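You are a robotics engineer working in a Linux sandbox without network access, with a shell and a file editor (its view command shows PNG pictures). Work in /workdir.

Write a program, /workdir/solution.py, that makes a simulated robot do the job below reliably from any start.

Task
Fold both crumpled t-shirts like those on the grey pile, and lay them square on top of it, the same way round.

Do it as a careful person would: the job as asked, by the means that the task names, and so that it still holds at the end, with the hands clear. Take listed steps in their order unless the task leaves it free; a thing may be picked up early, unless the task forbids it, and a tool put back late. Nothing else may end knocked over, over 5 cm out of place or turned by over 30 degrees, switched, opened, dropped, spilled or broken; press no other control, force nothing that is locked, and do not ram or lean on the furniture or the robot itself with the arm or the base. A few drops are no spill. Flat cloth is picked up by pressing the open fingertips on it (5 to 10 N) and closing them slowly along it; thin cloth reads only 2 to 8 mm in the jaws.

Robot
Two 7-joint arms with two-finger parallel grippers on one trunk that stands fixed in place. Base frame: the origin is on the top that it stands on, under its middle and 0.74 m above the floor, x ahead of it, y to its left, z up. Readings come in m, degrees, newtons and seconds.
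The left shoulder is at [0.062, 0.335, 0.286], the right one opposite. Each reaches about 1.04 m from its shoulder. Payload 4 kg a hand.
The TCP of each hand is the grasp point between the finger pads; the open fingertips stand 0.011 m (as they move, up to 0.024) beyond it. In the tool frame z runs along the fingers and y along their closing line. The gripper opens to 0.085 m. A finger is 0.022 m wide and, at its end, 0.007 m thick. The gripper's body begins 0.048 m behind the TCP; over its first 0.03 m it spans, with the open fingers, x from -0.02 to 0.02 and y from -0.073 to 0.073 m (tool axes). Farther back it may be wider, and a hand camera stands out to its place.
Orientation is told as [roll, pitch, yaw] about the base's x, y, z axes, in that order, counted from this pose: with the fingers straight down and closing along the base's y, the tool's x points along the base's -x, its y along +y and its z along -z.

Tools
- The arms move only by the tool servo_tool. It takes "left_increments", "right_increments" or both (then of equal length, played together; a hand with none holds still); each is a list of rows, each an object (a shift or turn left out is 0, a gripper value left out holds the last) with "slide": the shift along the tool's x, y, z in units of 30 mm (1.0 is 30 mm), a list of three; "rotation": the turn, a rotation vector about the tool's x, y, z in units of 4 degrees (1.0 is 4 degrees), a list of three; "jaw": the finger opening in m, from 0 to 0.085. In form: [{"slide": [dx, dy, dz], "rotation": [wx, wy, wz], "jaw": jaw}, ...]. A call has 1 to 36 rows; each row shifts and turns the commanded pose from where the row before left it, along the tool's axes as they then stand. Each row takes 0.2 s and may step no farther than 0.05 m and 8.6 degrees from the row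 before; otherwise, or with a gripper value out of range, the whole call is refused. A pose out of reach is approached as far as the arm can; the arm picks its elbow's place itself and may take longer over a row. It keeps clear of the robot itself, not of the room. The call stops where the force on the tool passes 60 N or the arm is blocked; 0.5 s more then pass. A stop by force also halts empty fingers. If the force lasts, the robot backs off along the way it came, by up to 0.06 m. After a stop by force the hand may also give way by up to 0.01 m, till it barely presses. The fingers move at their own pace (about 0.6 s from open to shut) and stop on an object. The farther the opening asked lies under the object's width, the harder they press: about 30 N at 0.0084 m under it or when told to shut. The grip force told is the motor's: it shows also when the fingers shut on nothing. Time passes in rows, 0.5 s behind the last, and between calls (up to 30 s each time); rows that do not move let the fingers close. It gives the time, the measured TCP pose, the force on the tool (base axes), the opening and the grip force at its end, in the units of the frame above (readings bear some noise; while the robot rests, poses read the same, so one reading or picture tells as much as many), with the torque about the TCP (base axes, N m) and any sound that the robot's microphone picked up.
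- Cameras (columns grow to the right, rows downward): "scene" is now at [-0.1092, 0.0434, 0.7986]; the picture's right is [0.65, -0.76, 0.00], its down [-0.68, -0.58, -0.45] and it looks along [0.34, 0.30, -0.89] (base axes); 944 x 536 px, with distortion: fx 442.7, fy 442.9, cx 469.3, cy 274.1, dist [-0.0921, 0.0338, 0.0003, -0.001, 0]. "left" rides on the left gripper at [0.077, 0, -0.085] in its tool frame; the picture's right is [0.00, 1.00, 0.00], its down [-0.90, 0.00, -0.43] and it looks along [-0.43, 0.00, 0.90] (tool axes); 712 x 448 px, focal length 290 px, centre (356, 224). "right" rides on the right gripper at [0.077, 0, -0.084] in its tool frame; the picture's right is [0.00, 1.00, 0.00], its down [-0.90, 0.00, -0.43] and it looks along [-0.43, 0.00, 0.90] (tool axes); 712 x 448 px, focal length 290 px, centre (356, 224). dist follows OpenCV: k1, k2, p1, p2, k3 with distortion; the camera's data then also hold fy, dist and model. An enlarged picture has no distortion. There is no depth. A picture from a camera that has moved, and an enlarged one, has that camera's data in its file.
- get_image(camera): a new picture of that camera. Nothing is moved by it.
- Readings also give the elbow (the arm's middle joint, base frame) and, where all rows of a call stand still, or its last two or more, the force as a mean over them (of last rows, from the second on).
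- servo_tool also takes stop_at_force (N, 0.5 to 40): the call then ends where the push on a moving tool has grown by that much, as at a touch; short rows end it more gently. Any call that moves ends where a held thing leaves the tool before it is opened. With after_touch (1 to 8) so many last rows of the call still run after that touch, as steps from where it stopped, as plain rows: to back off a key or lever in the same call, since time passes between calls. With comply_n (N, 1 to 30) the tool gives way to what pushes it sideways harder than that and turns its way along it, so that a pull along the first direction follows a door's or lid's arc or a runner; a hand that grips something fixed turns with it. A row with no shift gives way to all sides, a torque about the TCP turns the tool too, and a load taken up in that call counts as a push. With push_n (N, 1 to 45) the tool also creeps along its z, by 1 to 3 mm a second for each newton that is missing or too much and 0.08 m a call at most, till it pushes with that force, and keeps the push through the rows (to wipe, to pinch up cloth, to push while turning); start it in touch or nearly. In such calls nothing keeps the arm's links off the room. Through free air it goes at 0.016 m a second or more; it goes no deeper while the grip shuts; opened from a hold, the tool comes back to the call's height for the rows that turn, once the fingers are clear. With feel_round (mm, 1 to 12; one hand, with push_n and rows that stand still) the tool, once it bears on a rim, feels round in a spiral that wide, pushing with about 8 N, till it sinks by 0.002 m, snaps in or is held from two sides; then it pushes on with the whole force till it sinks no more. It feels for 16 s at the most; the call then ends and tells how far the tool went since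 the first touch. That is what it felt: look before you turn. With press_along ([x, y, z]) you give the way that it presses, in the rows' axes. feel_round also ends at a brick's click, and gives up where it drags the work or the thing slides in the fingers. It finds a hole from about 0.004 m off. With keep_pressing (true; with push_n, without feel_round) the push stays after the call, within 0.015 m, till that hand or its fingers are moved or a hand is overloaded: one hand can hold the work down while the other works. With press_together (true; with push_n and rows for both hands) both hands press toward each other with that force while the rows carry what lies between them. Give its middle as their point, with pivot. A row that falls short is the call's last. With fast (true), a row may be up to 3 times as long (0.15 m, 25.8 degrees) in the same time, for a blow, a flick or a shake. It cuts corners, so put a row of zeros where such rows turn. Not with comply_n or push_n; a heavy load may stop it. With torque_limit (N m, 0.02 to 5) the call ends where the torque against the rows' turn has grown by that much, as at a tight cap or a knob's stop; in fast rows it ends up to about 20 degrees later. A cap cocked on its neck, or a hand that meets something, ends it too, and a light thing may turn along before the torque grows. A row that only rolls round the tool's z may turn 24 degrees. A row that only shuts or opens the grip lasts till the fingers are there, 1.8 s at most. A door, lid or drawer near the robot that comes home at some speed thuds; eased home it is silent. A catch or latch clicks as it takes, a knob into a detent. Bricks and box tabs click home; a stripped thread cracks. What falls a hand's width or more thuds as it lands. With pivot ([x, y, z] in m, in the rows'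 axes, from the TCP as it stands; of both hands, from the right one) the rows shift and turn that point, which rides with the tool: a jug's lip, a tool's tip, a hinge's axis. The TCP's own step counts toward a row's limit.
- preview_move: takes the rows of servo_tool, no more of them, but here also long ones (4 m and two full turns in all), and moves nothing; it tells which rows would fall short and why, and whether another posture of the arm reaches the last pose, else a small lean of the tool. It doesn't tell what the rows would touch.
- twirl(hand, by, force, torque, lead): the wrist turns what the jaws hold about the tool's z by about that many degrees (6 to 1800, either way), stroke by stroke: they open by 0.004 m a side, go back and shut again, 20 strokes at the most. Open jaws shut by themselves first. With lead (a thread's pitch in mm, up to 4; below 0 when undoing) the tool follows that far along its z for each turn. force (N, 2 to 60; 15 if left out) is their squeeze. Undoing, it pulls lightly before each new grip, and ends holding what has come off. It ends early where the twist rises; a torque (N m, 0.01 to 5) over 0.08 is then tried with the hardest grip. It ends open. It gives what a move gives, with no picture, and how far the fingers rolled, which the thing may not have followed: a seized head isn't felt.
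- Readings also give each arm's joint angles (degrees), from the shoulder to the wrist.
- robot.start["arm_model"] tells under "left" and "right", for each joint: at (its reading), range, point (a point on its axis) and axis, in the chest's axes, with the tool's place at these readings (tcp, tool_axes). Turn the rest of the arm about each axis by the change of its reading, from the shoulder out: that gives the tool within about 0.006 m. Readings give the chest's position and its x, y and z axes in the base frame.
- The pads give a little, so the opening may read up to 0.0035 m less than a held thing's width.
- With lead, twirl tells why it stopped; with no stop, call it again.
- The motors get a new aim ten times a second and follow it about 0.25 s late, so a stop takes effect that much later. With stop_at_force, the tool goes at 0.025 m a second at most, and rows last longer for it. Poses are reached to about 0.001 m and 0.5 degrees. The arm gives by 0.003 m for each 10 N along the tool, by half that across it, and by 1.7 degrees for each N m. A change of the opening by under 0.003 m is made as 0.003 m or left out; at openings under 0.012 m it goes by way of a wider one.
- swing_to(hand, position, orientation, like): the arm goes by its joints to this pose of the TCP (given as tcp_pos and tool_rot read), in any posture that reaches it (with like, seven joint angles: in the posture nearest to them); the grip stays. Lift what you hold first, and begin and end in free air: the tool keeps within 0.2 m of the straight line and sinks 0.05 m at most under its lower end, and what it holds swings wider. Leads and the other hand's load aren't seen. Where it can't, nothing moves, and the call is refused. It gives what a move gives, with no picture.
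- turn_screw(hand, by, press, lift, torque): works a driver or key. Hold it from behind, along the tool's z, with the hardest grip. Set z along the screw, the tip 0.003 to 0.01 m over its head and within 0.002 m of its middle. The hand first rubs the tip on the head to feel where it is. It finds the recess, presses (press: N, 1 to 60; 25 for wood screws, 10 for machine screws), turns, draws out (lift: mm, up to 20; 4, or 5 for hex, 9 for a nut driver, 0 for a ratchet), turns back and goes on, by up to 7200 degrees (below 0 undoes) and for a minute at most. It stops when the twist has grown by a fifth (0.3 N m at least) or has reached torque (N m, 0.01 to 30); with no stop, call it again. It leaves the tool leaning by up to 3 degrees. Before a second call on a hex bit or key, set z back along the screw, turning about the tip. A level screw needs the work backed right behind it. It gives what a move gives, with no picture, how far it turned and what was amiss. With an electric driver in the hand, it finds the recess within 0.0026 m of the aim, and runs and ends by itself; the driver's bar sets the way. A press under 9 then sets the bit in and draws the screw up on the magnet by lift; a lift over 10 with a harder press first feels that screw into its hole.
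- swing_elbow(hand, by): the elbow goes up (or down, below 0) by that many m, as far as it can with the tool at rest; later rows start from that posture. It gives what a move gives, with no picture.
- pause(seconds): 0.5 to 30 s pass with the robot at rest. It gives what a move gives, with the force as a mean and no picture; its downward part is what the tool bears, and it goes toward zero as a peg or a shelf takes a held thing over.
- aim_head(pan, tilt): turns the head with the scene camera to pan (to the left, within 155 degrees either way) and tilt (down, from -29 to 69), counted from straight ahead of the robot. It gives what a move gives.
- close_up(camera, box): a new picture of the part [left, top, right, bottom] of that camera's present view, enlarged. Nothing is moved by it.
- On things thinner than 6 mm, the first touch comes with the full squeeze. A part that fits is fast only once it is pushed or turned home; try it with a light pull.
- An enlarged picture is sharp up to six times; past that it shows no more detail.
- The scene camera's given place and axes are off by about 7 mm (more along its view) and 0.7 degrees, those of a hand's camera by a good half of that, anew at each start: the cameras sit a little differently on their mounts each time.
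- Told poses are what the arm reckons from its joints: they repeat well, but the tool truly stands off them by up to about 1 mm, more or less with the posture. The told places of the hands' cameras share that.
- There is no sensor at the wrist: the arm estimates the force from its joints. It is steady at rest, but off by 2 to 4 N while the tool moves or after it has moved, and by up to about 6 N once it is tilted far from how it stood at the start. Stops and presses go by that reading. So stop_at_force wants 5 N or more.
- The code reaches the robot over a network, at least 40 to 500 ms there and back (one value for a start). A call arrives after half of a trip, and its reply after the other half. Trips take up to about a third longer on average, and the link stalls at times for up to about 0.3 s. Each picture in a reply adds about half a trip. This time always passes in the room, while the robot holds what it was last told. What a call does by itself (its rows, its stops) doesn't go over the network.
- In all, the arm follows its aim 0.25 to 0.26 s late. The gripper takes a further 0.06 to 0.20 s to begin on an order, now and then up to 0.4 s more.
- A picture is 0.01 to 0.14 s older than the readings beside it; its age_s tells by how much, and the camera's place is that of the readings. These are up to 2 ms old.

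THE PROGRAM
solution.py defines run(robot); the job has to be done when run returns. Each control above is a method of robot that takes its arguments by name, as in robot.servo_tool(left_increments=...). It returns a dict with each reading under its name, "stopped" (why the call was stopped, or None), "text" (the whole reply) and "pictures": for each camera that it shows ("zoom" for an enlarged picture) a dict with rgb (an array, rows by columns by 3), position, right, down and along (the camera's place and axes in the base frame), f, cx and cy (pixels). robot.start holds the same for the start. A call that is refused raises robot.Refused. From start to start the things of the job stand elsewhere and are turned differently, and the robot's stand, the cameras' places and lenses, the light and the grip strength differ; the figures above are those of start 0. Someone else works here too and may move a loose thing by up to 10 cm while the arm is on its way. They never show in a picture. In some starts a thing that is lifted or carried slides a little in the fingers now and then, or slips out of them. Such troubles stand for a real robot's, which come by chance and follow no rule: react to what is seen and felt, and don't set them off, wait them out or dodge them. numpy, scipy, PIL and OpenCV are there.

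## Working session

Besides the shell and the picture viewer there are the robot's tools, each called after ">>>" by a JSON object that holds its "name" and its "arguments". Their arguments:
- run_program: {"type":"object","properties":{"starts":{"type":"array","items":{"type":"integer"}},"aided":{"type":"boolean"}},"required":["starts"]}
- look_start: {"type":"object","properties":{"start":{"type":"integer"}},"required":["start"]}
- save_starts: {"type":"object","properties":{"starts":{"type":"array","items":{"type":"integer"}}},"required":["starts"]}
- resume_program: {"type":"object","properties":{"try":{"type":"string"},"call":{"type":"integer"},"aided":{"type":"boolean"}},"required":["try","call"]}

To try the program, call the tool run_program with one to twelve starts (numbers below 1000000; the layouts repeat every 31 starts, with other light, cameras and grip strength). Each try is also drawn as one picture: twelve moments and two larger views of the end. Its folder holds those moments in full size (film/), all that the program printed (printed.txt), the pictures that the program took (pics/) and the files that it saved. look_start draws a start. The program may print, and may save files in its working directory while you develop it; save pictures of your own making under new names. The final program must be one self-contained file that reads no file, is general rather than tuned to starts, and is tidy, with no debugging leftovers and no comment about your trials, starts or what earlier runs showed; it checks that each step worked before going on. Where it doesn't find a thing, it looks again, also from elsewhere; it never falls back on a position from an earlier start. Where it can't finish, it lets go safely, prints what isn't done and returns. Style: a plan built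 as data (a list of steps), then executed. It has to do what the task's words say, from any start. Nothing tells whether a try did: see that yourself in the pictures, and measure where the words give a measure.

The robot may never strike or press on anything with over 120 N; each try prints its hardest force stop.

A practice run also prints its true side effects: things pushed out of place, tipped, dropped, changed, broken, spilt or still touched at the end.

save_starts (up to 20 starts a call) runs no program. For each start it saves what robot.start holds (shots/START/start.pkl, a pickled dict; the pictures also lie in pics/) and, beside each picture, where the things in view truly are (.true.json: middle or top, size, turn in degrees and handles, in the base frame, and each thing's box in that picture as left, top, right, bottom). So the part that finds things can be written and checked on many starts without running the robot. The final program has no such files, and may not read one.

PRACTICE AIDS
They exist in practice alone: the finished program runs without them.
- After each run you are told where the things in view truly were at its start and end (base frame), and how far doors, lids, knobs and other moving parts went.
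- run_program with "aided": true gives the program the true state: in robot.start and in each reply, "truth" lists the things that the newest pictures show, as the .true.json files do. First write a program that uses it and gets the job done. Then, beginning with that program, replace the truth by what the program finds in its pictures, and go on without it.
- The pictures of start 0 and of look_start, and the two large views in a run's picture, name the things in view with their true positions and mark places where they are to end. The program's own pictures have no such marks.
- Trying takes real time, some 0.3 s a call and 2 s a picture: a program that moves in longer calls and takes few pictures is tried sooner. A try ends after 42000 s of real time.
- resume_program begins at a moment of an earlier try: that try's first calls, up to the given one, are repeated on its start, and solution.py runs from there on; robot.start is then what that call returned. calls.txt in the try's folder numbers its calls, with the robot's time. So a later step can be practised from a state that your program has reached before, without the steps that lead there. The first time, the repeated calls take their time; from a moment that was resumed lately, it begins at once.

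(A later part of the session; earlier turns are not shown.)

View /workdir/dev/a.png

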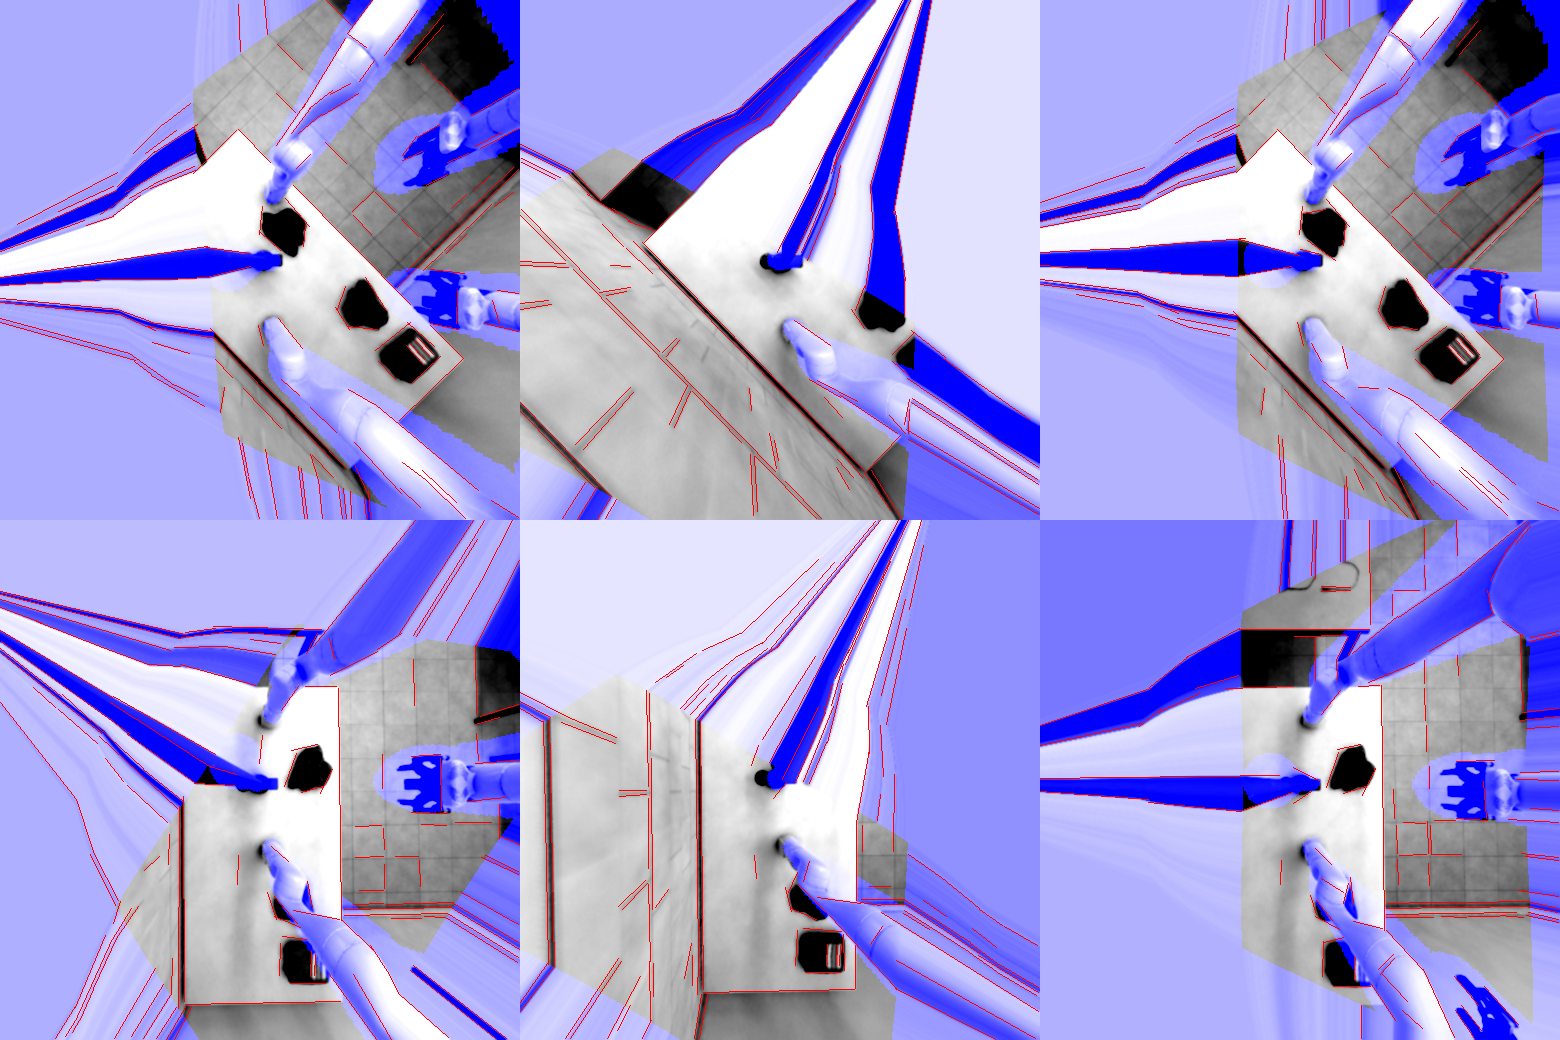

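```bash
cd /workdir && ls -la . src dev && cat src/10_arms.py
```

```text
.:
total 56
drwxr-xr-x  8 agent agent  4096 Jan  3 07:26 .
drwxr-xr-x 22 root  root   4096 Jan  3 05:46 ..
drwxr-xr-x  2 agent agent  4096 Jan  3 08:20 dev
drwxr-xr-x  2 agent agent  4096 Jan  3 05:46 pics
drwxr-xr-x 41 agent agent  4096 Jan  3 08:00 runs
drwxr-xr-x 44 agent agent  4096 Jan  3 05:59 shots
-rw-r--r--  1 agent agent 20242 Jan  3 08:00 solution.py
drwxr-xr-x  2 agent agent  4096 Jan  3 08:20 src
drwxr-xr-x  3 agent agent  4096 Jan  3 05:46 start0

dev:
total 5060
drwxr-xr-x 2 agent agent    4096 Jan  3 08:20 .
drwxr-xr-x 8 agent agent    4096 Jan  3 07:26 ..
-rw-r--r-- 1 agent agent 1395008 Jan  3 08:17 a.png
-rw-r--r-- 1 agent agent  747847 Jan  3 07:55 b.png
-rw-r--r-- 1 agent agent    8239 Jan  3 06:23 base.py
-rw-r--r-- 1 agent agent     971 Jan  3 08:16 c1.py
-rw-r--r-- 1 agent agent     871 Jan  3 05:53 e1.py
-rw-r--r-- 1 agent agent     976 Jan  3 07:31 e10.py
-rw-r--r-- 1 agent agent     716 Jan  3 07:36 e11.py
-rw-r--r-- 1 agent agent     543 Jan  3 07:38 e12.py
-rw-r--r-- 1 agent agent     583 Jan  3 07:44 e13.py
-rw-r--r-- 1 agent agent    1718 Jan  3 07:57 e14.py
-rw-r--r-- 1 agent agent    1153 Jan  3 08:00 e15.py
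-rw-r--r-- 1 agent agent    1227 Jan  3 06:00 e2.py
-rw-r--r-- 1 agent agent    1323 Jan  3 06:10 e3.py
-rw-r--r-- 1 agent agent    1255 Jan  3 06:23 e4.py
-rw-r--r-- 1 agent agent    2281 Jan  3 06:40 e5.py
-rw-r--r-- 1 agent agent     277 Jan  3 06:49 e6.py
-rw-r--r-- 1 agent agent     344 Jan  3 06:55 e7.py
-rw-r--r-- 1 agent agent    1414 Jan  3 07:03 e8.py
-rw-r--r-- 1 agent agent     473 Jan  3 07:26 e9.py
-rw-r--r-- 1 agent agent     899 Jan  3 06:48 k1.py
-rw-r--r-- 1 agent agent    1548 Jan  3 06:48 k2.py
-rw-r--r-- 1 agent agent     306 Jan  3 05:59 keys.py
-rw-r--r-- 1 agent agent    1243 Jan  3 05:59 keytab.py
-rwxr-xr-x 1 agent agent     357 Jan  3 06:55 last.sh
-rw-r--r-- 1 agent agent    2281 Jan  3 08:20 lib.py
-rw-r--r-- 1 agent agent    1370 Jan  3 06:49 logwrap.py
-rwxr-xr-x 1 agent agent     134 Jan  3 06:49 mk.sh
-rw-r--r-- 1 agent agent     710 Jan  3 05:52 sheet.py
-rw-r--r-- 1 agent agent 1686307 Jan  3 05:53 sheet0.png
-rw-r--r-- 1 agent agent 1182059 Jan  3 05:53 sheet1.png
-rw-r--r-- 1 agent agent     866 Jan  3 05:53 sheet2.py
-rw-r--r-- 1 agent agent     790 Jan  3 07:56 sheet3.py
-rw-r--r-- 1 agent agent     747 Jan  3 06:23 show.py
-rw-r--r-- 1 agent agent     425 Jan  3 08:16 t1.py
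-rw-r--r-- 1 agent agent     556 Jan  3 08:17 t2.py
-rw-r--r-- 1 agent agent     733 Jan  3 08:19 t3.py
-rw-r--r-- 1 agent agent    1417 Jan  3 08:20 t4.py
-rw-r--r-- 1 agent agent     948 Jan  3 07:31 topv.py
-rw-r--r-- 1 agent agent    1027 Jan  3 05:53 vis.py
-rw-r--r-- 1 agent agent    3209 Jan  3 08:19 xlib.py

src:
total 52
drwxr-xr-x 2 agent agent  4096 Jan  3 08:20 .
drwxr-xr-x 8 agent agent  4096 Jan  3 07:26 ..
-rw-r--r-- 1 agent agent 14244 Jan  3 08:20 10_arms.py
-rw-r--r-- 1 agent agent  8908 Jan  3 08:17 20_sight.py
-rw-r--r-- 1 agent agent  6356 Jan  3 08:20 25_shirt.py
-rw-r--r-- 1 agent agent  4332 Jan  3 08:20 30_moves.py
import itertools
from dataclasses import dataclass, field, replace

import cv2
import numpy as np
from scipy import ndimage
from scipy.spatial import cKDTree
from scipy.spatial.transform import Rotation

HANDS = ("left", "right")
UP = np.array([0.0, 0.0, 1.0])


class Setback(Exception):
    """A step did not work out; the things have to be looked at again."""


def other(hand):
    return HANDS[1 - HANDS.index(hand)]


def norm(v):
    return np.linalg.norm(v, axis=-1)


def unit(v):
    return np.asarray(v, float) / (norm(v)[..., None] + 1e-12)


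def heading(degrees):
    return np.stack([np.cos(np.radians(degrees)), np.sin(np.radians(degrees))], -1)


def bearing(v):
    v = np.asarray(v)
    return np.degrees(np.arctan2(v[..., 1], v[..., 0]))


def wrap(degrees, period=360.0):
    return (degrees + period / 2) % period - period / 2


def left_of(v):
    return np.stack([-v[..., 1], v[..., 0]], -1)


def at(xy, z):
    return np.array([xy[0], xy[1], z])


def excess(x):
    return np.maximum(x, 0.0)


# ------------------------------------------------------------------ arm geometry

FINGERS_DOWN = np.diag([-1.0, 1.0, -1.0])
SHOULDER = {"left": np.array([0.06, 0.33, 0.286]), "right": np.array([0.06, -0.33, 0.286])}
UPPER_ARM, FOREARM, WRIST_TO_TIP = 0.421, 0.314, 0.333
TCP_TO_TIP = 0.0235  # with the fingers nearly shut

# Balls that wrap the hand (tool axes, from the fingertips), the arm and the head's post.
HAND_BALLS = np.array([[0, 0, -0.012, 0.025], [0, 0, -0.055, 0.045], [0, 0, -0.095, 0.062],
                       [0.077, 0, -0.11, 0.035], [0, 0, -0.145, 0.05], [0, 0, -0.195, 0.075],
                       [0, 0, -0.265, 0.05], [0, 0, -0.333, 0.055]])
ARM_RADII = np.r_[HAND_BALLS[:, 3], 0.05, 0.05, 0.055, 0.075, 0.055, 0.05, 0.05, 0.07, 0.05, 0.05]
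POST_BALLS = np.array([[0, 0, 0.03, 0.048], [0.03, 0, 0.1, 0.045], [-0.03, 0, 0.1, 0.05]]
                      + [[0.005 - 0.2 * z, 0, z, 0.035] for z in np.arange(0.17, 0.8, 0.07)]
                      + [[-0.12, 0, 0.82, 0.08]])
STAND_BALLS = np.array([[*SHOULDER[hand][:2], z, 0.05] for hand in HANDS for z in (0.02, 0.085, 0.15, 0.215, 0.28)])


def tool_axes(closing, lean):
    """Tool axes for a closing line's bearing and the wrist's lean (a level vector, degrees)."""
    lean = np.asarray(lean, float)
    line = heading(np.broadcast_to(closing, lean.shape[:-1]))
    upright = np.zeros(lean.shape[:-1] + (3, 3))
    upright[..., :2, 0], upright[..., :2, 1], upright[..., 2, 2] = left_of(line), line, -1
    turn = np.concatenate([left_of(lean), np.zeros_like(lean[..., :1])], -1).reshape(-1, 3)
    return Rotation.from_rotvec(turn, degrees=True).as_matrix().reshape(upright.shape) @ upright


def posture(hand, tip, axes):
    """Elbow-up joint angles, the wrist's distance from the shoulder and the arm's balls."""
    shoulder = SHOULDER[hand]
    wrist = tip - WRIST_TO_TIP * axes[..., 2]
    span = wrist - shoulder
    reach, out = norm(span), unit(span * [1, 1, 0])
    bend = np.arccos(np.clip((reach ** 2 - UPPER_ARM ** 2 - FOREARM ** 2)
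                             / (2 * UPPER_ARM * FOREARM), -0.99, 0.99))
    pitch = (np.arctan2(norm(span[..., :2]), span[..., 2])
             - np.arctan2(FOREARM * np.sin(bend), UPPER_ARM + FOREARM * np.cos(bend)))

    def pitched(angle):
        return out * np.sin(angle)[..., None] + UP * np.cos(angle)[..., None]

    elbow = shoulder + UPPER_ARM * pitched(pitch)
    forearm = np.stack([pitched(pitch + bend + np.pi / 2), np.cross(UP, out), pitched(pitch + bend)], -2)
    m = forearm @ (axes * [-1, -1, 1])
    twist = np.arctan2(m[..., 1, 2], m[..., 0, 2])
    roll = np.arctan2(m[..., 1, 0] - m[..., 0, 1], m[..., 0, 0] + m[..., 1, 1]) - twist
    sign = 1 if hand == "left" else -1
    joints = np.degrees(np.stack([-sign * np.arctan2(out[..., 1], out[..., 0]), pitch, 0 * pitch, bend,
                                  sign * twist, np.arccos(np.clip(m[..., 2, 2], -1, 1)), sign * roll], -1))
    links = ([wrist + (elbow - wrist) * t for t in (0.25, 0.5, 0.75, 1)]
             + [elbow + (shoulder - elbow) * t for t in (0.25, 0.5, 0.75, 1)]
             + [0 * elbow + at(shoulder, z) for z in (0.16, 0.05)])
    balls = np.concatenate([tip[..., None, :] + HAND_BALLS[:, :3] @ np.swapaxes(axes, -1, -2),
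                            np.stack(links, -2)], -2)
    return wrap(joints), reach, balls


def gaps(balls, radii, others, other_radii):
    """For each ball, its clearance from the nearest of the others."""
    square = ((balls ** 2).sum(-1)[..., :, None] + (others ** 2).sum(-1)[..., None, :]
              - 2 * balls @ np.swapaxes(others, -1, -2))
    return (np.sqrt(excess(square)) - other_radii).min(-1) - radii


def strain(hand, tip, axes, walls):
    """How near a pose comes to the arm's limits (0 at ease, 1 at the limit), with its posture."""
    joints, reach, balls = posture(hand, tip, axes)
    fixed = np.vstack([POST_BALLS, STAND_BALLS])
    limits = np.stack([(reach - 0.69) / 0.038, (0.285 - reach) / 0.03, (np.abs(joints[..., 0]) - 150) / 20,
                       (6 - joints[..., 1]) / 20, (np.abs(joints[..., 4]) - 60) / 60, (joints[..., 5] - 100) / 13,
                       (0.24 - norm(balls[..., 7, :2] - SHOULDER[hand][:2])) / 0.07], -1)
    parts = [limits, (0.03 - gaps(balls[..., :13, :], ARM_RADII[:13], fixed[:, :3], fixed[:, 3])) / 0.03]
    parts += [(0.05 - (offset - balls[..., :13, :2] @ outward - ARM_RADII[:13])) / 0.04
              for outward, offset in walls]
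    return excess(np.concatenate(parts, -1)), joints, balls


@dataclass
class Key:
    """A place that the fingertips pass on their way."""
    tip: np.ndarray
    closing: float             # bearing of the line along which the fingers close
    level: float = 0.0         # how much it matters that both fingertips are at one height
    speed: float = 0.2         # of the move that leads here
    lean: np.ndarray = field(default_factory=lambda: np.zeros(2))
    firm: float = 0.0          # how much it matters that the lean stays as given

    @property
    def axes(self):
        return tool_axes(self.closing, self.lean)

    def moved(self, shift, **changes):
        return replace(self, tip=self.tip + shift, **changes)


@dataclass
class Fit:
    """Paths of the hands with their cost and their worst strain."""
    cost: float
    worst: float
    paths: dict

    @property
    def feasible(self):
        return self.worst <= 1


def with_midpoints(values, axis=0):
    values = np.moveaxis(np.asarray(values, float), axis, 0)
    dense = np.repeat(values, 2, 0)
    return np.moveaxis((dense[:-1] + dense[1:]) / 2, 0, axis)


def fit_leans(paths, walls, rounds=12):
    """Leans the hands along their paths so that the arms reach and stay apart."""
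    hands = list(paths)
    tips, closing, wanted, level, firm = (
        np.array([[getattr(key, name) for key in paths[h]] for h in hands], float)
        for name in ("tip", "closing", "lean", "level", "firm"))
    steps = norm(np.diff(tips, axis=1))[..., None]

    def residuals(leans):
        dense = with_midpoints(leans, 2)
        strains, arms, rolls = [], [], []
        for i, hand in enumerate(hands):
            axes = tool_axes(with_midpoints(closing[i]), dense[:, i])
            near, joints, balls = strain(hand, with_midpoints(tips[i]) + 0 * axes[..., 0], axes, walls)
            strains += [near, excess(norm(dense[:, i]) - 50)[..., None] / 20]
            arms.append(balls)
            rolls.append(np.abs(np.unwrap(joints[0, :, 6], period=360)).max())
        if len(hands) == 2:
            strains.append(excess(0.04 - gaps(arms[0], ARM_RADII, arms[1], ARM_RADII)) / 0.04)
        strains = np.concatenate(strains, -1)
        parts = [strains, (leans - wanted) * (1 / 50 + firm[..., None] / 3),
                 (leans * heading(closing)).sum(-1) * level / 5, np.diff(leans, axis=2) / (3 + 200 * steps)]
        return np.hstack([p.reshape(len(leans), -1) for p in parts]), strains[0].max(), np.array(rolls)

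    out = tips[..., :2] - np.array([SHOULDER[h][:2] for h in hands])[:, None]
    leans = wanted + unit(out) * np.clip((0.45 - norm(out)) * 100, -30, 30)[..., None] * (firm == 0)[..., None]
    probes = np.vstack([np.zeros(leans.size), 0.2 * np.eye(leans.size)]).reshape((-1,) + leans.shape)
    for _ in range(rounds):
        r = residuals(leans + probes)[0]
        step = -np.linalg.lstsq((r[1:] - r[0]).T / 0.2, r[0], rcond=None)[0].reshape(leans.shape)
        tries = np.array([leans + np.clip(step, -20, 20) * s for s in (0, 0.1, 0.4, 1)])
        costs = (residuals(tries)[0] ** 2).sum(1)
        leans = tries[costs.argmin()]
        if costs.min() > 0.98 * costs[0]:
            break
    r, worst, rolls = residuals(leans[None])
    rolled = excess(rolls - 125) / 35
    fitted = {h: [replace(key, lean=lean) for key, lean in zip(paths[h], leans[i])] for i, h in enumerate(hands)}
    worst = max(worst, rolled.max())
    return Fit((r ** 2).sum() + (2 * rolled ** 2 + rolls / 1000 + 1000 * excess(rolled - 1)).sum()
               + 100 * excess(worst - 1) * (rounds > 0), worst, fitted)


def best_fit(options, walls):
    """The easiest of several ways (hand: keys) to make a move, each hand either way round."""
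    fits = []
    for paths in options:
        flipped = [{hand: [replace(key, closing=key.closing + flip) for key in keys]
                    for (hand, keys), flip in zip(paths.items(), flips)}
                   for flips in itertools.product((0, 180), repeat=len(paths))]
        flipped.sort(key=lambda option: fit_leans(option, walls, rounds=0).cost)
        fits.append(fit_leans(flipped[0], walls))
    return min(fits, key=lambda fit: fit.cost, default=Fit(np.inf, np.inf, {}))


# ------------------------------------------------------------------ moving

ROW_SECONDS, ROW_DEGREES, ROWS_PER_CALL = 0.2, 8.0, 36


class Arms:
    """Moves the hands and keeps their commanded poses and the latest readings."""

    def __init__(self, robot):
        self.robot = robot
        self.readings = dict(robot.start)
        self.aim = {hand: self.measured(hand) for hand in HANDS}

    def call(self, control, **arguments):
        reply = getattr(self.robot, control)(**arguments)
        self.readings.update(reply)
        return reply

    def measured(self, hand):
        axes = Rotation.from_euler("xyz", self.readings[hand + "_tool_rot"], degrees=True).as_matrix()
        axes = axes @ FINGERS_DOWN
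        return self.readings[hand + "_tcp_pos"] + TCP_TO_TIP * axes[:, 2], axes

    def tip(self, hand):
        return self.aim[hand][0]

    def opening(self, hand):
        return self.readings[hand + "_width"]

    def force(self, hand):
        return np.array(self.readings[hand + "_contact_force"])

    @staticmethod
    def rows(start, poses):
        """Rows of increments that lead from a pose through poses (fingertip, axes, opening or None)."""
        (tip, axes), rows = start, []
        for next_tip, next_axes, jaw in poses:
            shift = next_tip - tip - TCP_TO_TIP * (next_axes[:, 2] - axes[:, 2])
            turn = Rotation.from_matrix(axes.T @ next_axes).as_rotvec(degrees=True)
            rows.append({"slide": (axes.T @ shift / 0.03).tolist(), "rotation": (turn / 4).tolist()})
            if jaw is not None:
                rows[-1]["jaw"] = float(jaw)
            tip, axes = next_tip, next_axes
        return rows

    def play(self, poses, **options):
        """Plays one pose a row for each hand given; raises Setback where the arms fall short."""
        for first in range(0, len(next(iter(poses.values()))), ROWS_PER_CALL):
            part = {h: p[first:first + ROWS_PER_CALL] for h, p in poses.items()}
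            reply = self.call("servo_tool", **options,
                              **{h + "_increments": self.rows(self.aim[h], p) for h, p in part.items()})
            if reply["stopped"] or "out of reach" in reply["text"]:
                self.aim.update({h: self.measured(h) for h in part})
                raise Setback(reply["stopped"] or "a pose was out of reach")
            self.aim.update({h: p[-1][:2] for h, p in part.items()})

    def poses_along(self, paths):
        """Cuts the hands' paths of keys into poses a row apart."""
        poses = {hand: [(*self.aim[hand], None)] for hand in paths}
        for keys in zip(*paths.values()):
            legs, count = {}, 1
            for hand, key in zip(paths, keys):
                tip, axes, _ = poses[hand][-1]
                turn = Rotation.from_matrix(axes.T @ key.axes).as_rotvec()
                legs[hand] = tip, axes, key.tip - tip, turn
                length = norm(key.tip - tip) + TCP_TO_TIP * norm(turn)
                count = max(count, length / (key.speed * ROW_SECONDS), np.degrees(norm(turn)) / ROW_DEGREES)
            for hand, (tip, axes, shift, turn) in legs.items():
                poses[hand] += [(tip + shift * t, axes @ Rotation.from_rotvec(turn * t).as_matrix(), None)
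                                for t in np.linspace(0, 1, int(np.ceil(count)) + 1)[1:]]
        return {hand: p[1:] for hand, p in poses.items()}

    def follow(self, paths, **options):
        self.play(self.poses_along(paths), **options)

    def can_follow(self, paths):
        rows = {h + "_increments": self.rows(self.aim[h], [(k.tip, k.axes, None) for k in keys])
                for h, keys in paths.items()}
        return "fall short" not in self.call("preview_move", **rows)["text"]

    def swing(self, hand, tip, axes):
        """Takes an empty hand through free air to a pose, elbow up; tells whether it got there."""
        orientation = Rotation.from_matrix(axes @ FINGERS_DOWN).as_euler("xyz", degrees=True)
        try:
            reply = self.call("swing_to", hand=hand, position=(tip - TCP_TO_TIP * axes[:, 2]).tolist(),
                              orientation=orientation.tolist(), like=posture(hand, tip, axes)[0].tolist())
        except self.robot.Refused:
            return False
        arrived = not reply["stopped"] and norm(self.measured(hand)[0] - tip) < 0.004
        self.aim[hand] = (tip, axes) if arrived else self.measured(hand)
        return arrived

    def set_jaws(self, hands, opening):
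        self.play({h: [(*self.aim[h], opening)] for h in hands})
```

```bash
cd /workdir && cat src/20_sight.py
```

```text
# ------------------------------------------------------------------ pictures

UNSEEN_EDGE = 1.5


def robot_balls(arms, but=None):
    """Balls (x, y, z, radius) that wrap the robot as it stands, but for one hand."""
    balls = [POST_BALLS[:-2] * [1, 1, 1, 0.9], STAND_BALLS]
    for hand in HANDS:
        tip, axes = arms.measured(hand)
        elbow = np.array(arms.readings[hand + "_elbow"])
        links = np.vstack([np.linspace(SHOULDER[hand], elbow, 14),
                           np.linspace(elbow, tip - WRIST_TO_TIP * axes[:, 2], 10)])
        balls.append(np.c_[links, np.full(len(links), 0.07)])
        if hand != but:
            balls.append(np.c_[tip + HAND_BALLS[:, :3] @ axes.T, np.full(len(HAND_BALLS), 0.075)])
    return np.vstack(balls)


class View:
    """A picture with its camera, and the part of it that the robot leaves free."""

    def __init__(self, picture, camera, arms):
        self.rgb = np.ascontiguousarray(picture["rgb"])
        self.place = np.array(picture["position"])
        self.axes = np.array([picture[name] for name in ("right", "down", "along")])
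        self.lens = np.array([[picture["f"], 0, picture["cx"]],
                              [0, picture.get("fy", picture["f"]), picture["cy"]], [0, 0, 1]])
        self.distortion = np.array(picture.get("dist", np.zeros(5)), float)
        self.free = np.ones(self.rgb.shape[:2], np.uint8)
        rows, columns = np.indices(self.free.shape)
        rays = self.rays(np.stack([columns, rows], -1)[2::4, 2::4])
        balls = robot_balls(arms, but=camera)
        offsets = balls[:, :3] - self.place
        hidden = (rays @ offsets.T > np.sqrt(excess(norm(offsets) ** 2 - balls[:, 3] ** 2))).any(-1)
        self.free[hidden[rows // 4, columns // 4]] = 0
        if camera in HANDS:
            across, down = (columns - picture["cx"]) / picture["f"], (rows - picture["cy"]) / picture["f"]
            gap = arms.opening(camera) * 4 - 0.05
            self.free[(down > 0.16 + 0.5 * excess(np.abs(across) - 0.55)) & (np.abs(across) > gap)] = 0
            self.free[down > 0.58] = 0

    def rays(self, pixels):
        flat = cv2.undistortPoints(np.float64(pixels).reshape(-1, 1, 2), self.lens, self.distortion)[:, 0]
        return unit(np.c_[flat, np.ones(len(flat))] @ self.axes).reshape(np.shape(pixels)[:-1] + (3,))

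    def chart(self, centre, half, cell, z=0.0):
        """The level plane at height z as seen from straight above."""
        steps = np.arange(-half, half, cell)
        places = np.stack(np.meshgrid(steps, steps), -1) + centre
        local = (np.dstack([places, np.full(places.shape[:2], z)]) - self.place) @ self.axes.T
        flat = local[..., :2] / np.maximum(local[..., 2:], 1e-3)
        square = np.minimum((flat ** 2).sum(-1, keepdims=True), 4)
        flat = flat * (1 + self.distortion[0] * square + self.distortion[1] * square ** 2)
        pixels = np.float32(flat * self.lens.diagonal()[:2] + self.lens[:2, 2])
        rgb = cv2.remap(self.rgb, pixels, None, cv2.INTER_LINEAR, borderMode=cv2.BORDER_REPLICATE)
        return Chart(places, rgb, cv2.remap(self.free, pixels, None, cv2.INTER_NEAREST) > 0)


class Chart:
    """A map of colours, told as lightness and tint against the bare table."""

    def __init__(self, places, rgb, seen):
        self.places, self.seen = places, seen
        self.corner, self.cell = places[0, 0], places[0, 1, 0] - places[0, 0, 0]
        tone = np.log(cv2.GaussianBlur(np.float32(rgb), (0, 0), 0.8) + 8)
        if seen.any():
            known = tone[seen]
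            tone -= np.median(known[known.sum(1) >= np.percentile(known.sum(1), 70)], axis=0)
        self.light, self.tint = tone.mean(-1), tone[..., ::2] - tone[..., 1:2]
        self.stripe = seen & (self.tint[..., 1] < -0.36) & (self.light > -0.9)

    def cells(self, points):
        return (np.asarray(points) - self.corner) / self.cell

    def sample(self, image, points):
        return ndimage.map_coordinates(np.float32(image), np.moveaxis(self.cells(points), -1, 0)[::-1],
                                       order=1, mode="nearest")

    def cloth(self, tint):
        """Where cloth of that tint shows; grey cloth where the tint is None."""
        dark = self.seen & (self.light < -0.38)
        if tint is None:
            return dark & (norm(self.tint) < 0.3) & (self.tint[..., 1] - self.tint[..., 0] > 0.06)
        return dark & (self.tint @ unit(tint) > np.maximum(0.42 * norm(tint), 0.85 * norm(self.tint)))

    def patches(self, mask, least=0.008):
        """The connected patches of a mask with their holes filled, the largest first."""
        labels, _ = ndimage.label(ndimage.binary_fill_holes(ndimage.binary_opening(mask)))
        areas = np.bincount(labels.ravel())[1:] * self.cell ** 2
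        return [labels == i + 1 for i in np.argsort(-areas) if areas[i] > least]

    def outline(self, patch, step=0.004):
        """Evenly spaced points round a patch, anticlockwise."""
        ring = max(cv2.findContours(np.uint8(patch), cv2.RETR_EXTERNAL, cv2.CHAIN_APPROX_NONE)[0], key=len)
        ring = ndimage.gaussian_filter1d(np.float64(ring[::-1, 0]), 1, axis=0, mode="wrap")
        return resampled(self.corner + ring * self.cell, step)


def resampled(ring, step):
    ring = np.vstack([ring, ring[:1]])
    along = np.r_[0, np.cumsum(norm(np.diff(ring, axis=0)))]
    return np.stack([np.interp(np.arange(0, along[-1], step), along, ring[:, i]) for i in (0, 1)], -1)


@dataclass
class Table:
    """The top's four edges as outward normals and offsets, the one that the robot faces first."""
    normals: np.ndarray
    offsets: np.ndarray

    def margin(self, points):
        """How far points lie within the edges."""
        return (self.offsets - np.asarray(points) @ self.normals.T).min(-1)

    @property
    def walls(self):
        """Planes that the arms stay behind: a wall may stand at any edge but the front one."""
        return [(normal, max(offset + 0.03, (STAND_BALLS[:, :2] @ normal).max() + 0.14))
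                for normal, offset in zip(self.normals[1:], self.offsets[1:])]


def straight_edges(chart):
    """Straight edges other than those of garments, as (outward bearing, length in sight, x, y)."""
    lines = cv2.createLineSegmentDetector().detect(np.uint8(np.clip(220 + 300 * chart.light, 0, 255)))[0]
    for ends in [] if lines is None else chart.corner + lines.reshape(-1, 2, 2) * chart.cell:
        outward = left_of(unit(ends[1] - ends[0]))
        outward *= np.sign(outward @ ends[0])
        points = np.linspace(*ends, 20)
        inner, outer = (np.median(chart.sample(chart.light, points + d * outward)) for d in (-0.02, 0.02))
        length = norm(ends[1] - ends[0]) * chart.sample(chart.seen, points).mean()
        if inner > -0.42 and length > (0.12 if outer > -0.55 else 0.3):
            yield bearing(outward), length, *ends.mean(0)


def find_table(charts):
    """Finds the top as the nearest long straight edges round the robot's stands."""
    segments = np.array([edge for chart in charts for edge in straight_edges(chart)])
    if not len(segments):
        raise Setback("the table's edges are not in sight")
    angles, lengths, middles = segments[:, 0], segments[:, 1], segments[:, 2:]
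    apart = wrap(angles - angles[:, None], 90)
    votes = (np.abs(apart) < 2.5) * lengths ** 2
    best = votes.sum(1).argmax()
    normals = heading(angles[best] + np.average(apart[best], weights=votes[best]) + np.arange(4) * 90.0)
    reaches, offsets = normals @ middles.T, np.full(4, UNSEEN_EDGE)
    for side in (0, 2, 1, 3) * 2:
        reach, beside = reaches[side], [side - 1, (side + 1) % 4]
        along = ((np.abs(wrap(angles - bearing(normals[side]))) < 3) & (reaches[beside].T < offsets[beside]).all(1)
                 & (reach > (STAND_BALLS[:, :2] @ normals[side]).max() + 0.02))
        support = (np.abs(reach - reach[:, None]) < 0.025) * along * lengths ** 2
        edges = np.flatnonzero(along & (support.sum(1) > 0.3 ** 2))
        offsets[side] = (np.average(reach, weights=support[edges[reach[edges].argmin()]]) if len(edges)
                         else UNSEEN_EDGE)
    spans = offsets + np.roll(offsets, 2)
    front = np.argmax(np.where(spans == spans.min(), normals[:, 0], -2))
    return Table(np.roll(normals, -front, 0), np.roll(offsets, -front))


def find_things(chart, table):
    """The garments on the table: (tint, or None for the grey pile; middle; area in sight)."""
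    on_table = table.margin(chart.places) > 0
    coloured = chart.seen & (chart.light < -0.5) & (norm(chart.tint) > 0.28) & (chart.tint[..., 1] > -0.2)
    things = [(np.median(chart.tint[patch], axis=0), patch) for patch in chart.patches(coloured & on_table, 0.004)]
    things += [(None, patch) for patch in chart.patches(chart.cloth(None) & on_table, 0.006)]
    return [(tint, chart.places[patch].mean(0), patch.sum() * chart.cell ** 2) for tint, patch in things]
```

```bash
cd /workdir && cat src/25_shirt.py src/30_moves.py
```

```text
# ------------------------------------------------------------------ the shirt's pattern

@dataclass
class Frame:
    """Axes on a garment: 'along' runs toward its collar and 'across' to the left of that."""
    origin: np.ndarray
    collar: float

    @property
    def along(self):
        return heading(self.collar)

    @property
    def across(self):
        return left_of(self.along)

    def place(self, local):
        return self.origin + np.asarray(local) @ [self.along, self.across]

    def local(self, points):
        return (points - self.origin) @ np.transpose([self.along, self.across])


def mirrored(half):
    half = np.array(half, float)
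    return np.vstack([half * [1, -1], half[::-1]])


def filled(polygon, step=0.03):
    """Points on and within a polygon."""
    grid = np.stack(np.meshgrid(*map(np.arange, polygon.min(0), polygon.max(0), (step, step))), -1).reshape(-1, 2)
    inside = [cv2.pointPolygonTest(np.float32(polygon), point.tolist(), False) > 0 for point in grid]
    return np.vstack([resampled(polygon, step), grid[inside]])


# A flat t-shirt, counted from the middle of its hem.
HALF_BODY, ARMPIT, STRIPE, SHOULDER_SEAM, LENGTH = 0.157, 0.25, 0.262, 0.385, 0.418
PATTERN = mirrored([(0, HALF_BODY), (ARMPIT, HALF_BODY), (0.245, 0.195), (0.32, 0.235), (0.4, 0.065), (LENGTH, 0.05)])
# Where the sides are folded under: narrower than the result, since the folds ease while it hangs.
FOLD_AT_HEM, FOLD_AT_SHOULDER = 0.072, 0.08


class Sighting:
    """A garment as it lies in a chart."""

    def __init__(self, chart, patch, table):
        self.chart, self.patch, self.table = chart, patch, table
        self.outline = chart.outline(patch)
        self.middle = chart.places[patch].mean(0)
        self.whole = (ndimage.binary_dilation(patch, iterations=2) & ~chart.seen).sum() < 40

    def extent(self, start, direction):
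        """How far the cloth reaches from a point on it."""
        steps = np.arange(0, 0.5, 0.001)
        return steps[np.argmin(self.chart.sample(self.patch, start + steps[:, None] * direction) > 0.5)]

    def stripe(self):
        """A frame on the print's yellow stripe, if all of it shows; the collar may lie either way."""
        for patch in self.chart.patches(self.chart.stripe & self.patch, 0.001)[:1]:
            points = self.chart.places[patch]
            variances, axes = np.linalg.eigh(np.cov(points.T))
            if np.sqrt(12 * variances[1]) > 0.1:
                return Frame(points.mean(0), bearing(axes[:, 0]))
        return None

    def body(self):
        """The frame of a shirt that lies face up at its full length, else None."""
        frame = self.stripe()
        if frame is None:
            return None
        above, below = (self.extent(frame.origin, side * frame.along) for side in (1, -1))
        if above > below:
            frame, above, below = Frame(frame.origin, frame.collar + 180), below, above
        if not (0.115 < above < 0.17 and STRIPE - 0.04 < below < STRIPE + 0.03):
            return None
        return Frame(frame.place((-STRIPE, 0)), frame.collar)

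    def half_widths(self, frame, side, levels):
        return np.array([self.extent(frame.place((level, 0)), side * frame.across) for level in levels])

    def packet(self):
        """The frame on the stripe of a folded shirt, with the corners of its outline in that frame."""
        frame = self.stripe()
        if frame is None:
            raise Setback("the print of the folded shirt does not show")
        if frame.local(self.middle)[0] < 0:
            frame.collar += 180
        local = frame.local(self.outline)
        return frame, local.min(0), local.max(0)

    def hem(self):
        """Finds the hem by its straight edge and square corners.

        Gives its frame and the stretch of it that lies free, or None.
        """
        across, along = np.arange(-HALF_BODY, HALF_BODY, 0.005) + 0.002, np.arange(0.01, ARMPIT - 0.01, 0.005)
        parts = [np.c_[0 * across, across]] + [np.c_[along, 0 * along + side * HALF_BODY] for side in (-1, 1)]
        pattern, part = np.vstack(parts), np.repeat([0, 1, 2], [len(p) for p in parts])
        facing = np.array([180, -90, 90])[part]
        outward = -left_of(unit(np.roll(self.outline, -3, 0) - np.roll(self.outline, 3, 0)))
        tree = cKDTree(self.outline)

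        def match(frame, tolerance):
            gap, nearest = tree.query(frame.place(pattern))
            square = (outward[nearest] * heading(frame.collar + facing)).sum(1) > 0.95
            return (gap < tolerance) & square, nearest

        def score(frame):
            hem, *sides = np.bincount(part, match(frame, 0.008)[0]) * 0.005
            return 1.5 * hem + sum(sides) + 0.3 * (min(sides) > 0.03) if min(hem, max(sides)) > 0.06 else 0

        def refined(frame):
            for tolerance in (0.015, 0.01, 0.008):
                hit, nearest = match(frame, tolerance)
                points, normals = frame.place(pattern[hit]), heading(frame.collar + facing[hit])
                slopes = np.c_[normals, (normals * left_of(points - frame.origin)).sum(1)]
                step = np.linalg.lstsq(slopes, (normals * (self.outline[nearest[hit]] - points)).sum(1), rcond=None)[0]
                frame = Frame(frame.origin + step[:2], frame.collar + np.degrees(step[2]))
            return frame

        guesses = []
        for side in (-1, 1):
            lines = unit(np.roll(self.outline, -30 * side, 0) - np.roll(self.outline, -6 * side, 0))
            guesses += [Frame(point + line * (HALF_BODY - 0.024), bearing(left_of(line * side)))
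                        for point, line in zip(np.roll(self.outline, -6 * side, 0), lines)]
        frame = max(map(refined, sorted(guesses, key=score)[-12:]), key=score)
        free = across[match(frame, 0.01)[0][part == 0]]
        if score(frame) < 0.36 or np.ptp(free) < 0.15:
            return None
        return frame, (free.min(), free.max())

    def tips(self):
        """Points just within the outline's tips, the farthest from the middle first."""
        distance = norm(self.outline - self.middle)
        peaks = np.flatnonzero(distance == ndimage.maximum_filter1d(distance, 25, mode="wrap"))
        cloth = self.chart.places[self.patch]
        return [cloth[norm(cloth - self.outline[i]) < 0.028].mean(0) for i in peaks[np.argsort(-distance[peaks])]]


# ------------------------------------------------------------------ paths for the hands

PRESSED = -0.0015  # aim of fingertips that press on the top


def pair_ways(grips, closings, stages):
    """Ways for two hands to take cloth at two points and carry it through stages.

    A stage is (middle, bearing from the first point to the second, height, speed).
    """
    middle, half, first = np.mean(grips, 0), norm(grips[1] - grips[0]) / 2, bearing(grips[1] - grips[0])
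    for hands, at_ease in ((("right", "left"), 90), (("left", "right"), -90)):
        poses = [np.array([*m, wrap(b - at_ease) + at_ease, z, speed])
                 for m, b, z, speed in [(middle, first, PRESSED, 0.2)] + stages]
        if max(abs(pose[2] - at_ease) for pose in poses) > 125:
            continue
        dense = poses[:1]
        for start, end in zip(poses, poses[1:]):
            count = int(abs(end[2] - start[2]) // 30) + 1
            dense += [np.r_[pose[:4], end[4]] for pose in np.linspace(start, end, count + 1)[1:]]
        yield {hand: [Key(at(pose[:2] + side * half * heading(pose[2]), pose[3]), closing + pose[2] - dense[0][2],
                          1.0 if i == 0 else 0.3 * (pose[3] < 0.02), pose[4]) for i, pose in enumerate(dense)]
               for hand, side, closing in zip(hands, (-1, 1), closings)}


def lay_ways(held, grips, closings, goal, length):
    """Lifts cloth by its edge (frame 'held') till it hangs free, and trails it out into frame 'goal'."""
    local = held.local(np.mean(grips, 0))
    start = bearing(grips[1] - grips[0])
    end = start + goal.collar - held.collar
    stages = [(held.place(local + (0.1, 0)), start, 0.22, 0.25)]
    stages += [(goal.place((along, local[1])), end, z, speed) for along, z, speed in (
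        (length - 0.02, length + 0.03, 0.22), (length - 0.02, length - 0.02, 0.1),
        (0.13, 0.1, 0.22), (0.04, 0.025, 0.15), (local[0] + 0.005, 0.008, 0.1))]
    stages.insert(1, ((stages[0][0] + stages[1][0]) / 2, start, length + 0.03, 0.25))
    return pair_ways(grips, closings, stages)


def tuck_ways(grips, outward, height, pull):
    """Lifts a shirt along a fold line till its side hangs, and lays it back over that side."""
    middle, line = np.mean(grips, 0), bearing(grips[1] - grips[0])
    stages = [(middle - outward * inward, line, z, speed) for inward, z, speed in (
        (0.35 * height, 0.7 * height, 0.15), (height, height + 0.012, 0.15), (0.5 * height, 0.35 * height, 0.12),
        (0.025, 0.025, 0.1), (-pull, 0.012, 0.06))]
    return pair_ways(grips, [bearing(outward)] * 2, stages)


def stack_ways(grips, strip, goal, drop, top):
    """Lifts a strip across its middle and lays it, doubled, with the fingers ending at goal's origin."""
    line, middle = bearing(grips[1] - grips[0]), np.mean(grips, 0)
    end, clear = line + goal.collar - strip.collar, top + drop + 0.04
    stages = [(middle, line, 0.12, 0.15), (middle, line, clear, 0.2)]
    stages += [(goal.place((along, 0)), end, top + z, speed) for along, z, speed in (
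        (drop, drop + 0.04, 0.18), (drop, drop + 0.01, 0.05), (drop - 0.035, drop - 0.04, 0.12),
        (0.055, 0.045, 0.12), (0, 0.02, 0.06))]
    return pair_ways(grips, [strip.collar] * 2, stages)


def haul_ways(grip, closing, landing, end, hands=HANDS):
    """Lifts cloth by one point till it hangs free, lands its low end and trails the rest toward 'end'."""
    trail = norm(end - landing)
    for hand in hands:
        turn = wrap(bearing(end - SHOULDER[hand][:2]) - bearing(grip - SHOULDER[hand][:2]))
        spots = [(grip, 0.3, 0), (grip, 0.56, 0)]
        spots += [(spot, 0.56, share) for spot, share in round_shoulder(hand, grip, landing)]
        spots += [(landing, min(trail, 0.42), 1), (landing + (end - landing) * 0.8, 0.06, 1), (end, 0.012, 1)]
        yield {hand: [Key(at(grip, PRESSED), closing, 1.0)]
               + [Key(at(spot, z), closing + share * turn, 0.3 * (z < 0.02), 0.24) for spot, z, share in spots]}


def round_shoulder(hand, start, end):
    """Points from start to end that keep hanging cloth off the arm's stand, with their shares of the way."""
    for share in np.linspace(0, 1, int(norm(end - start) // 0.25) + 2)[1:]:
        out = start + (end - start) * share - SHOULDER[hand][:2]
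        yield SHOULDER[hand][:2] + unit(out) * max(norm(out), 0.22), share
```

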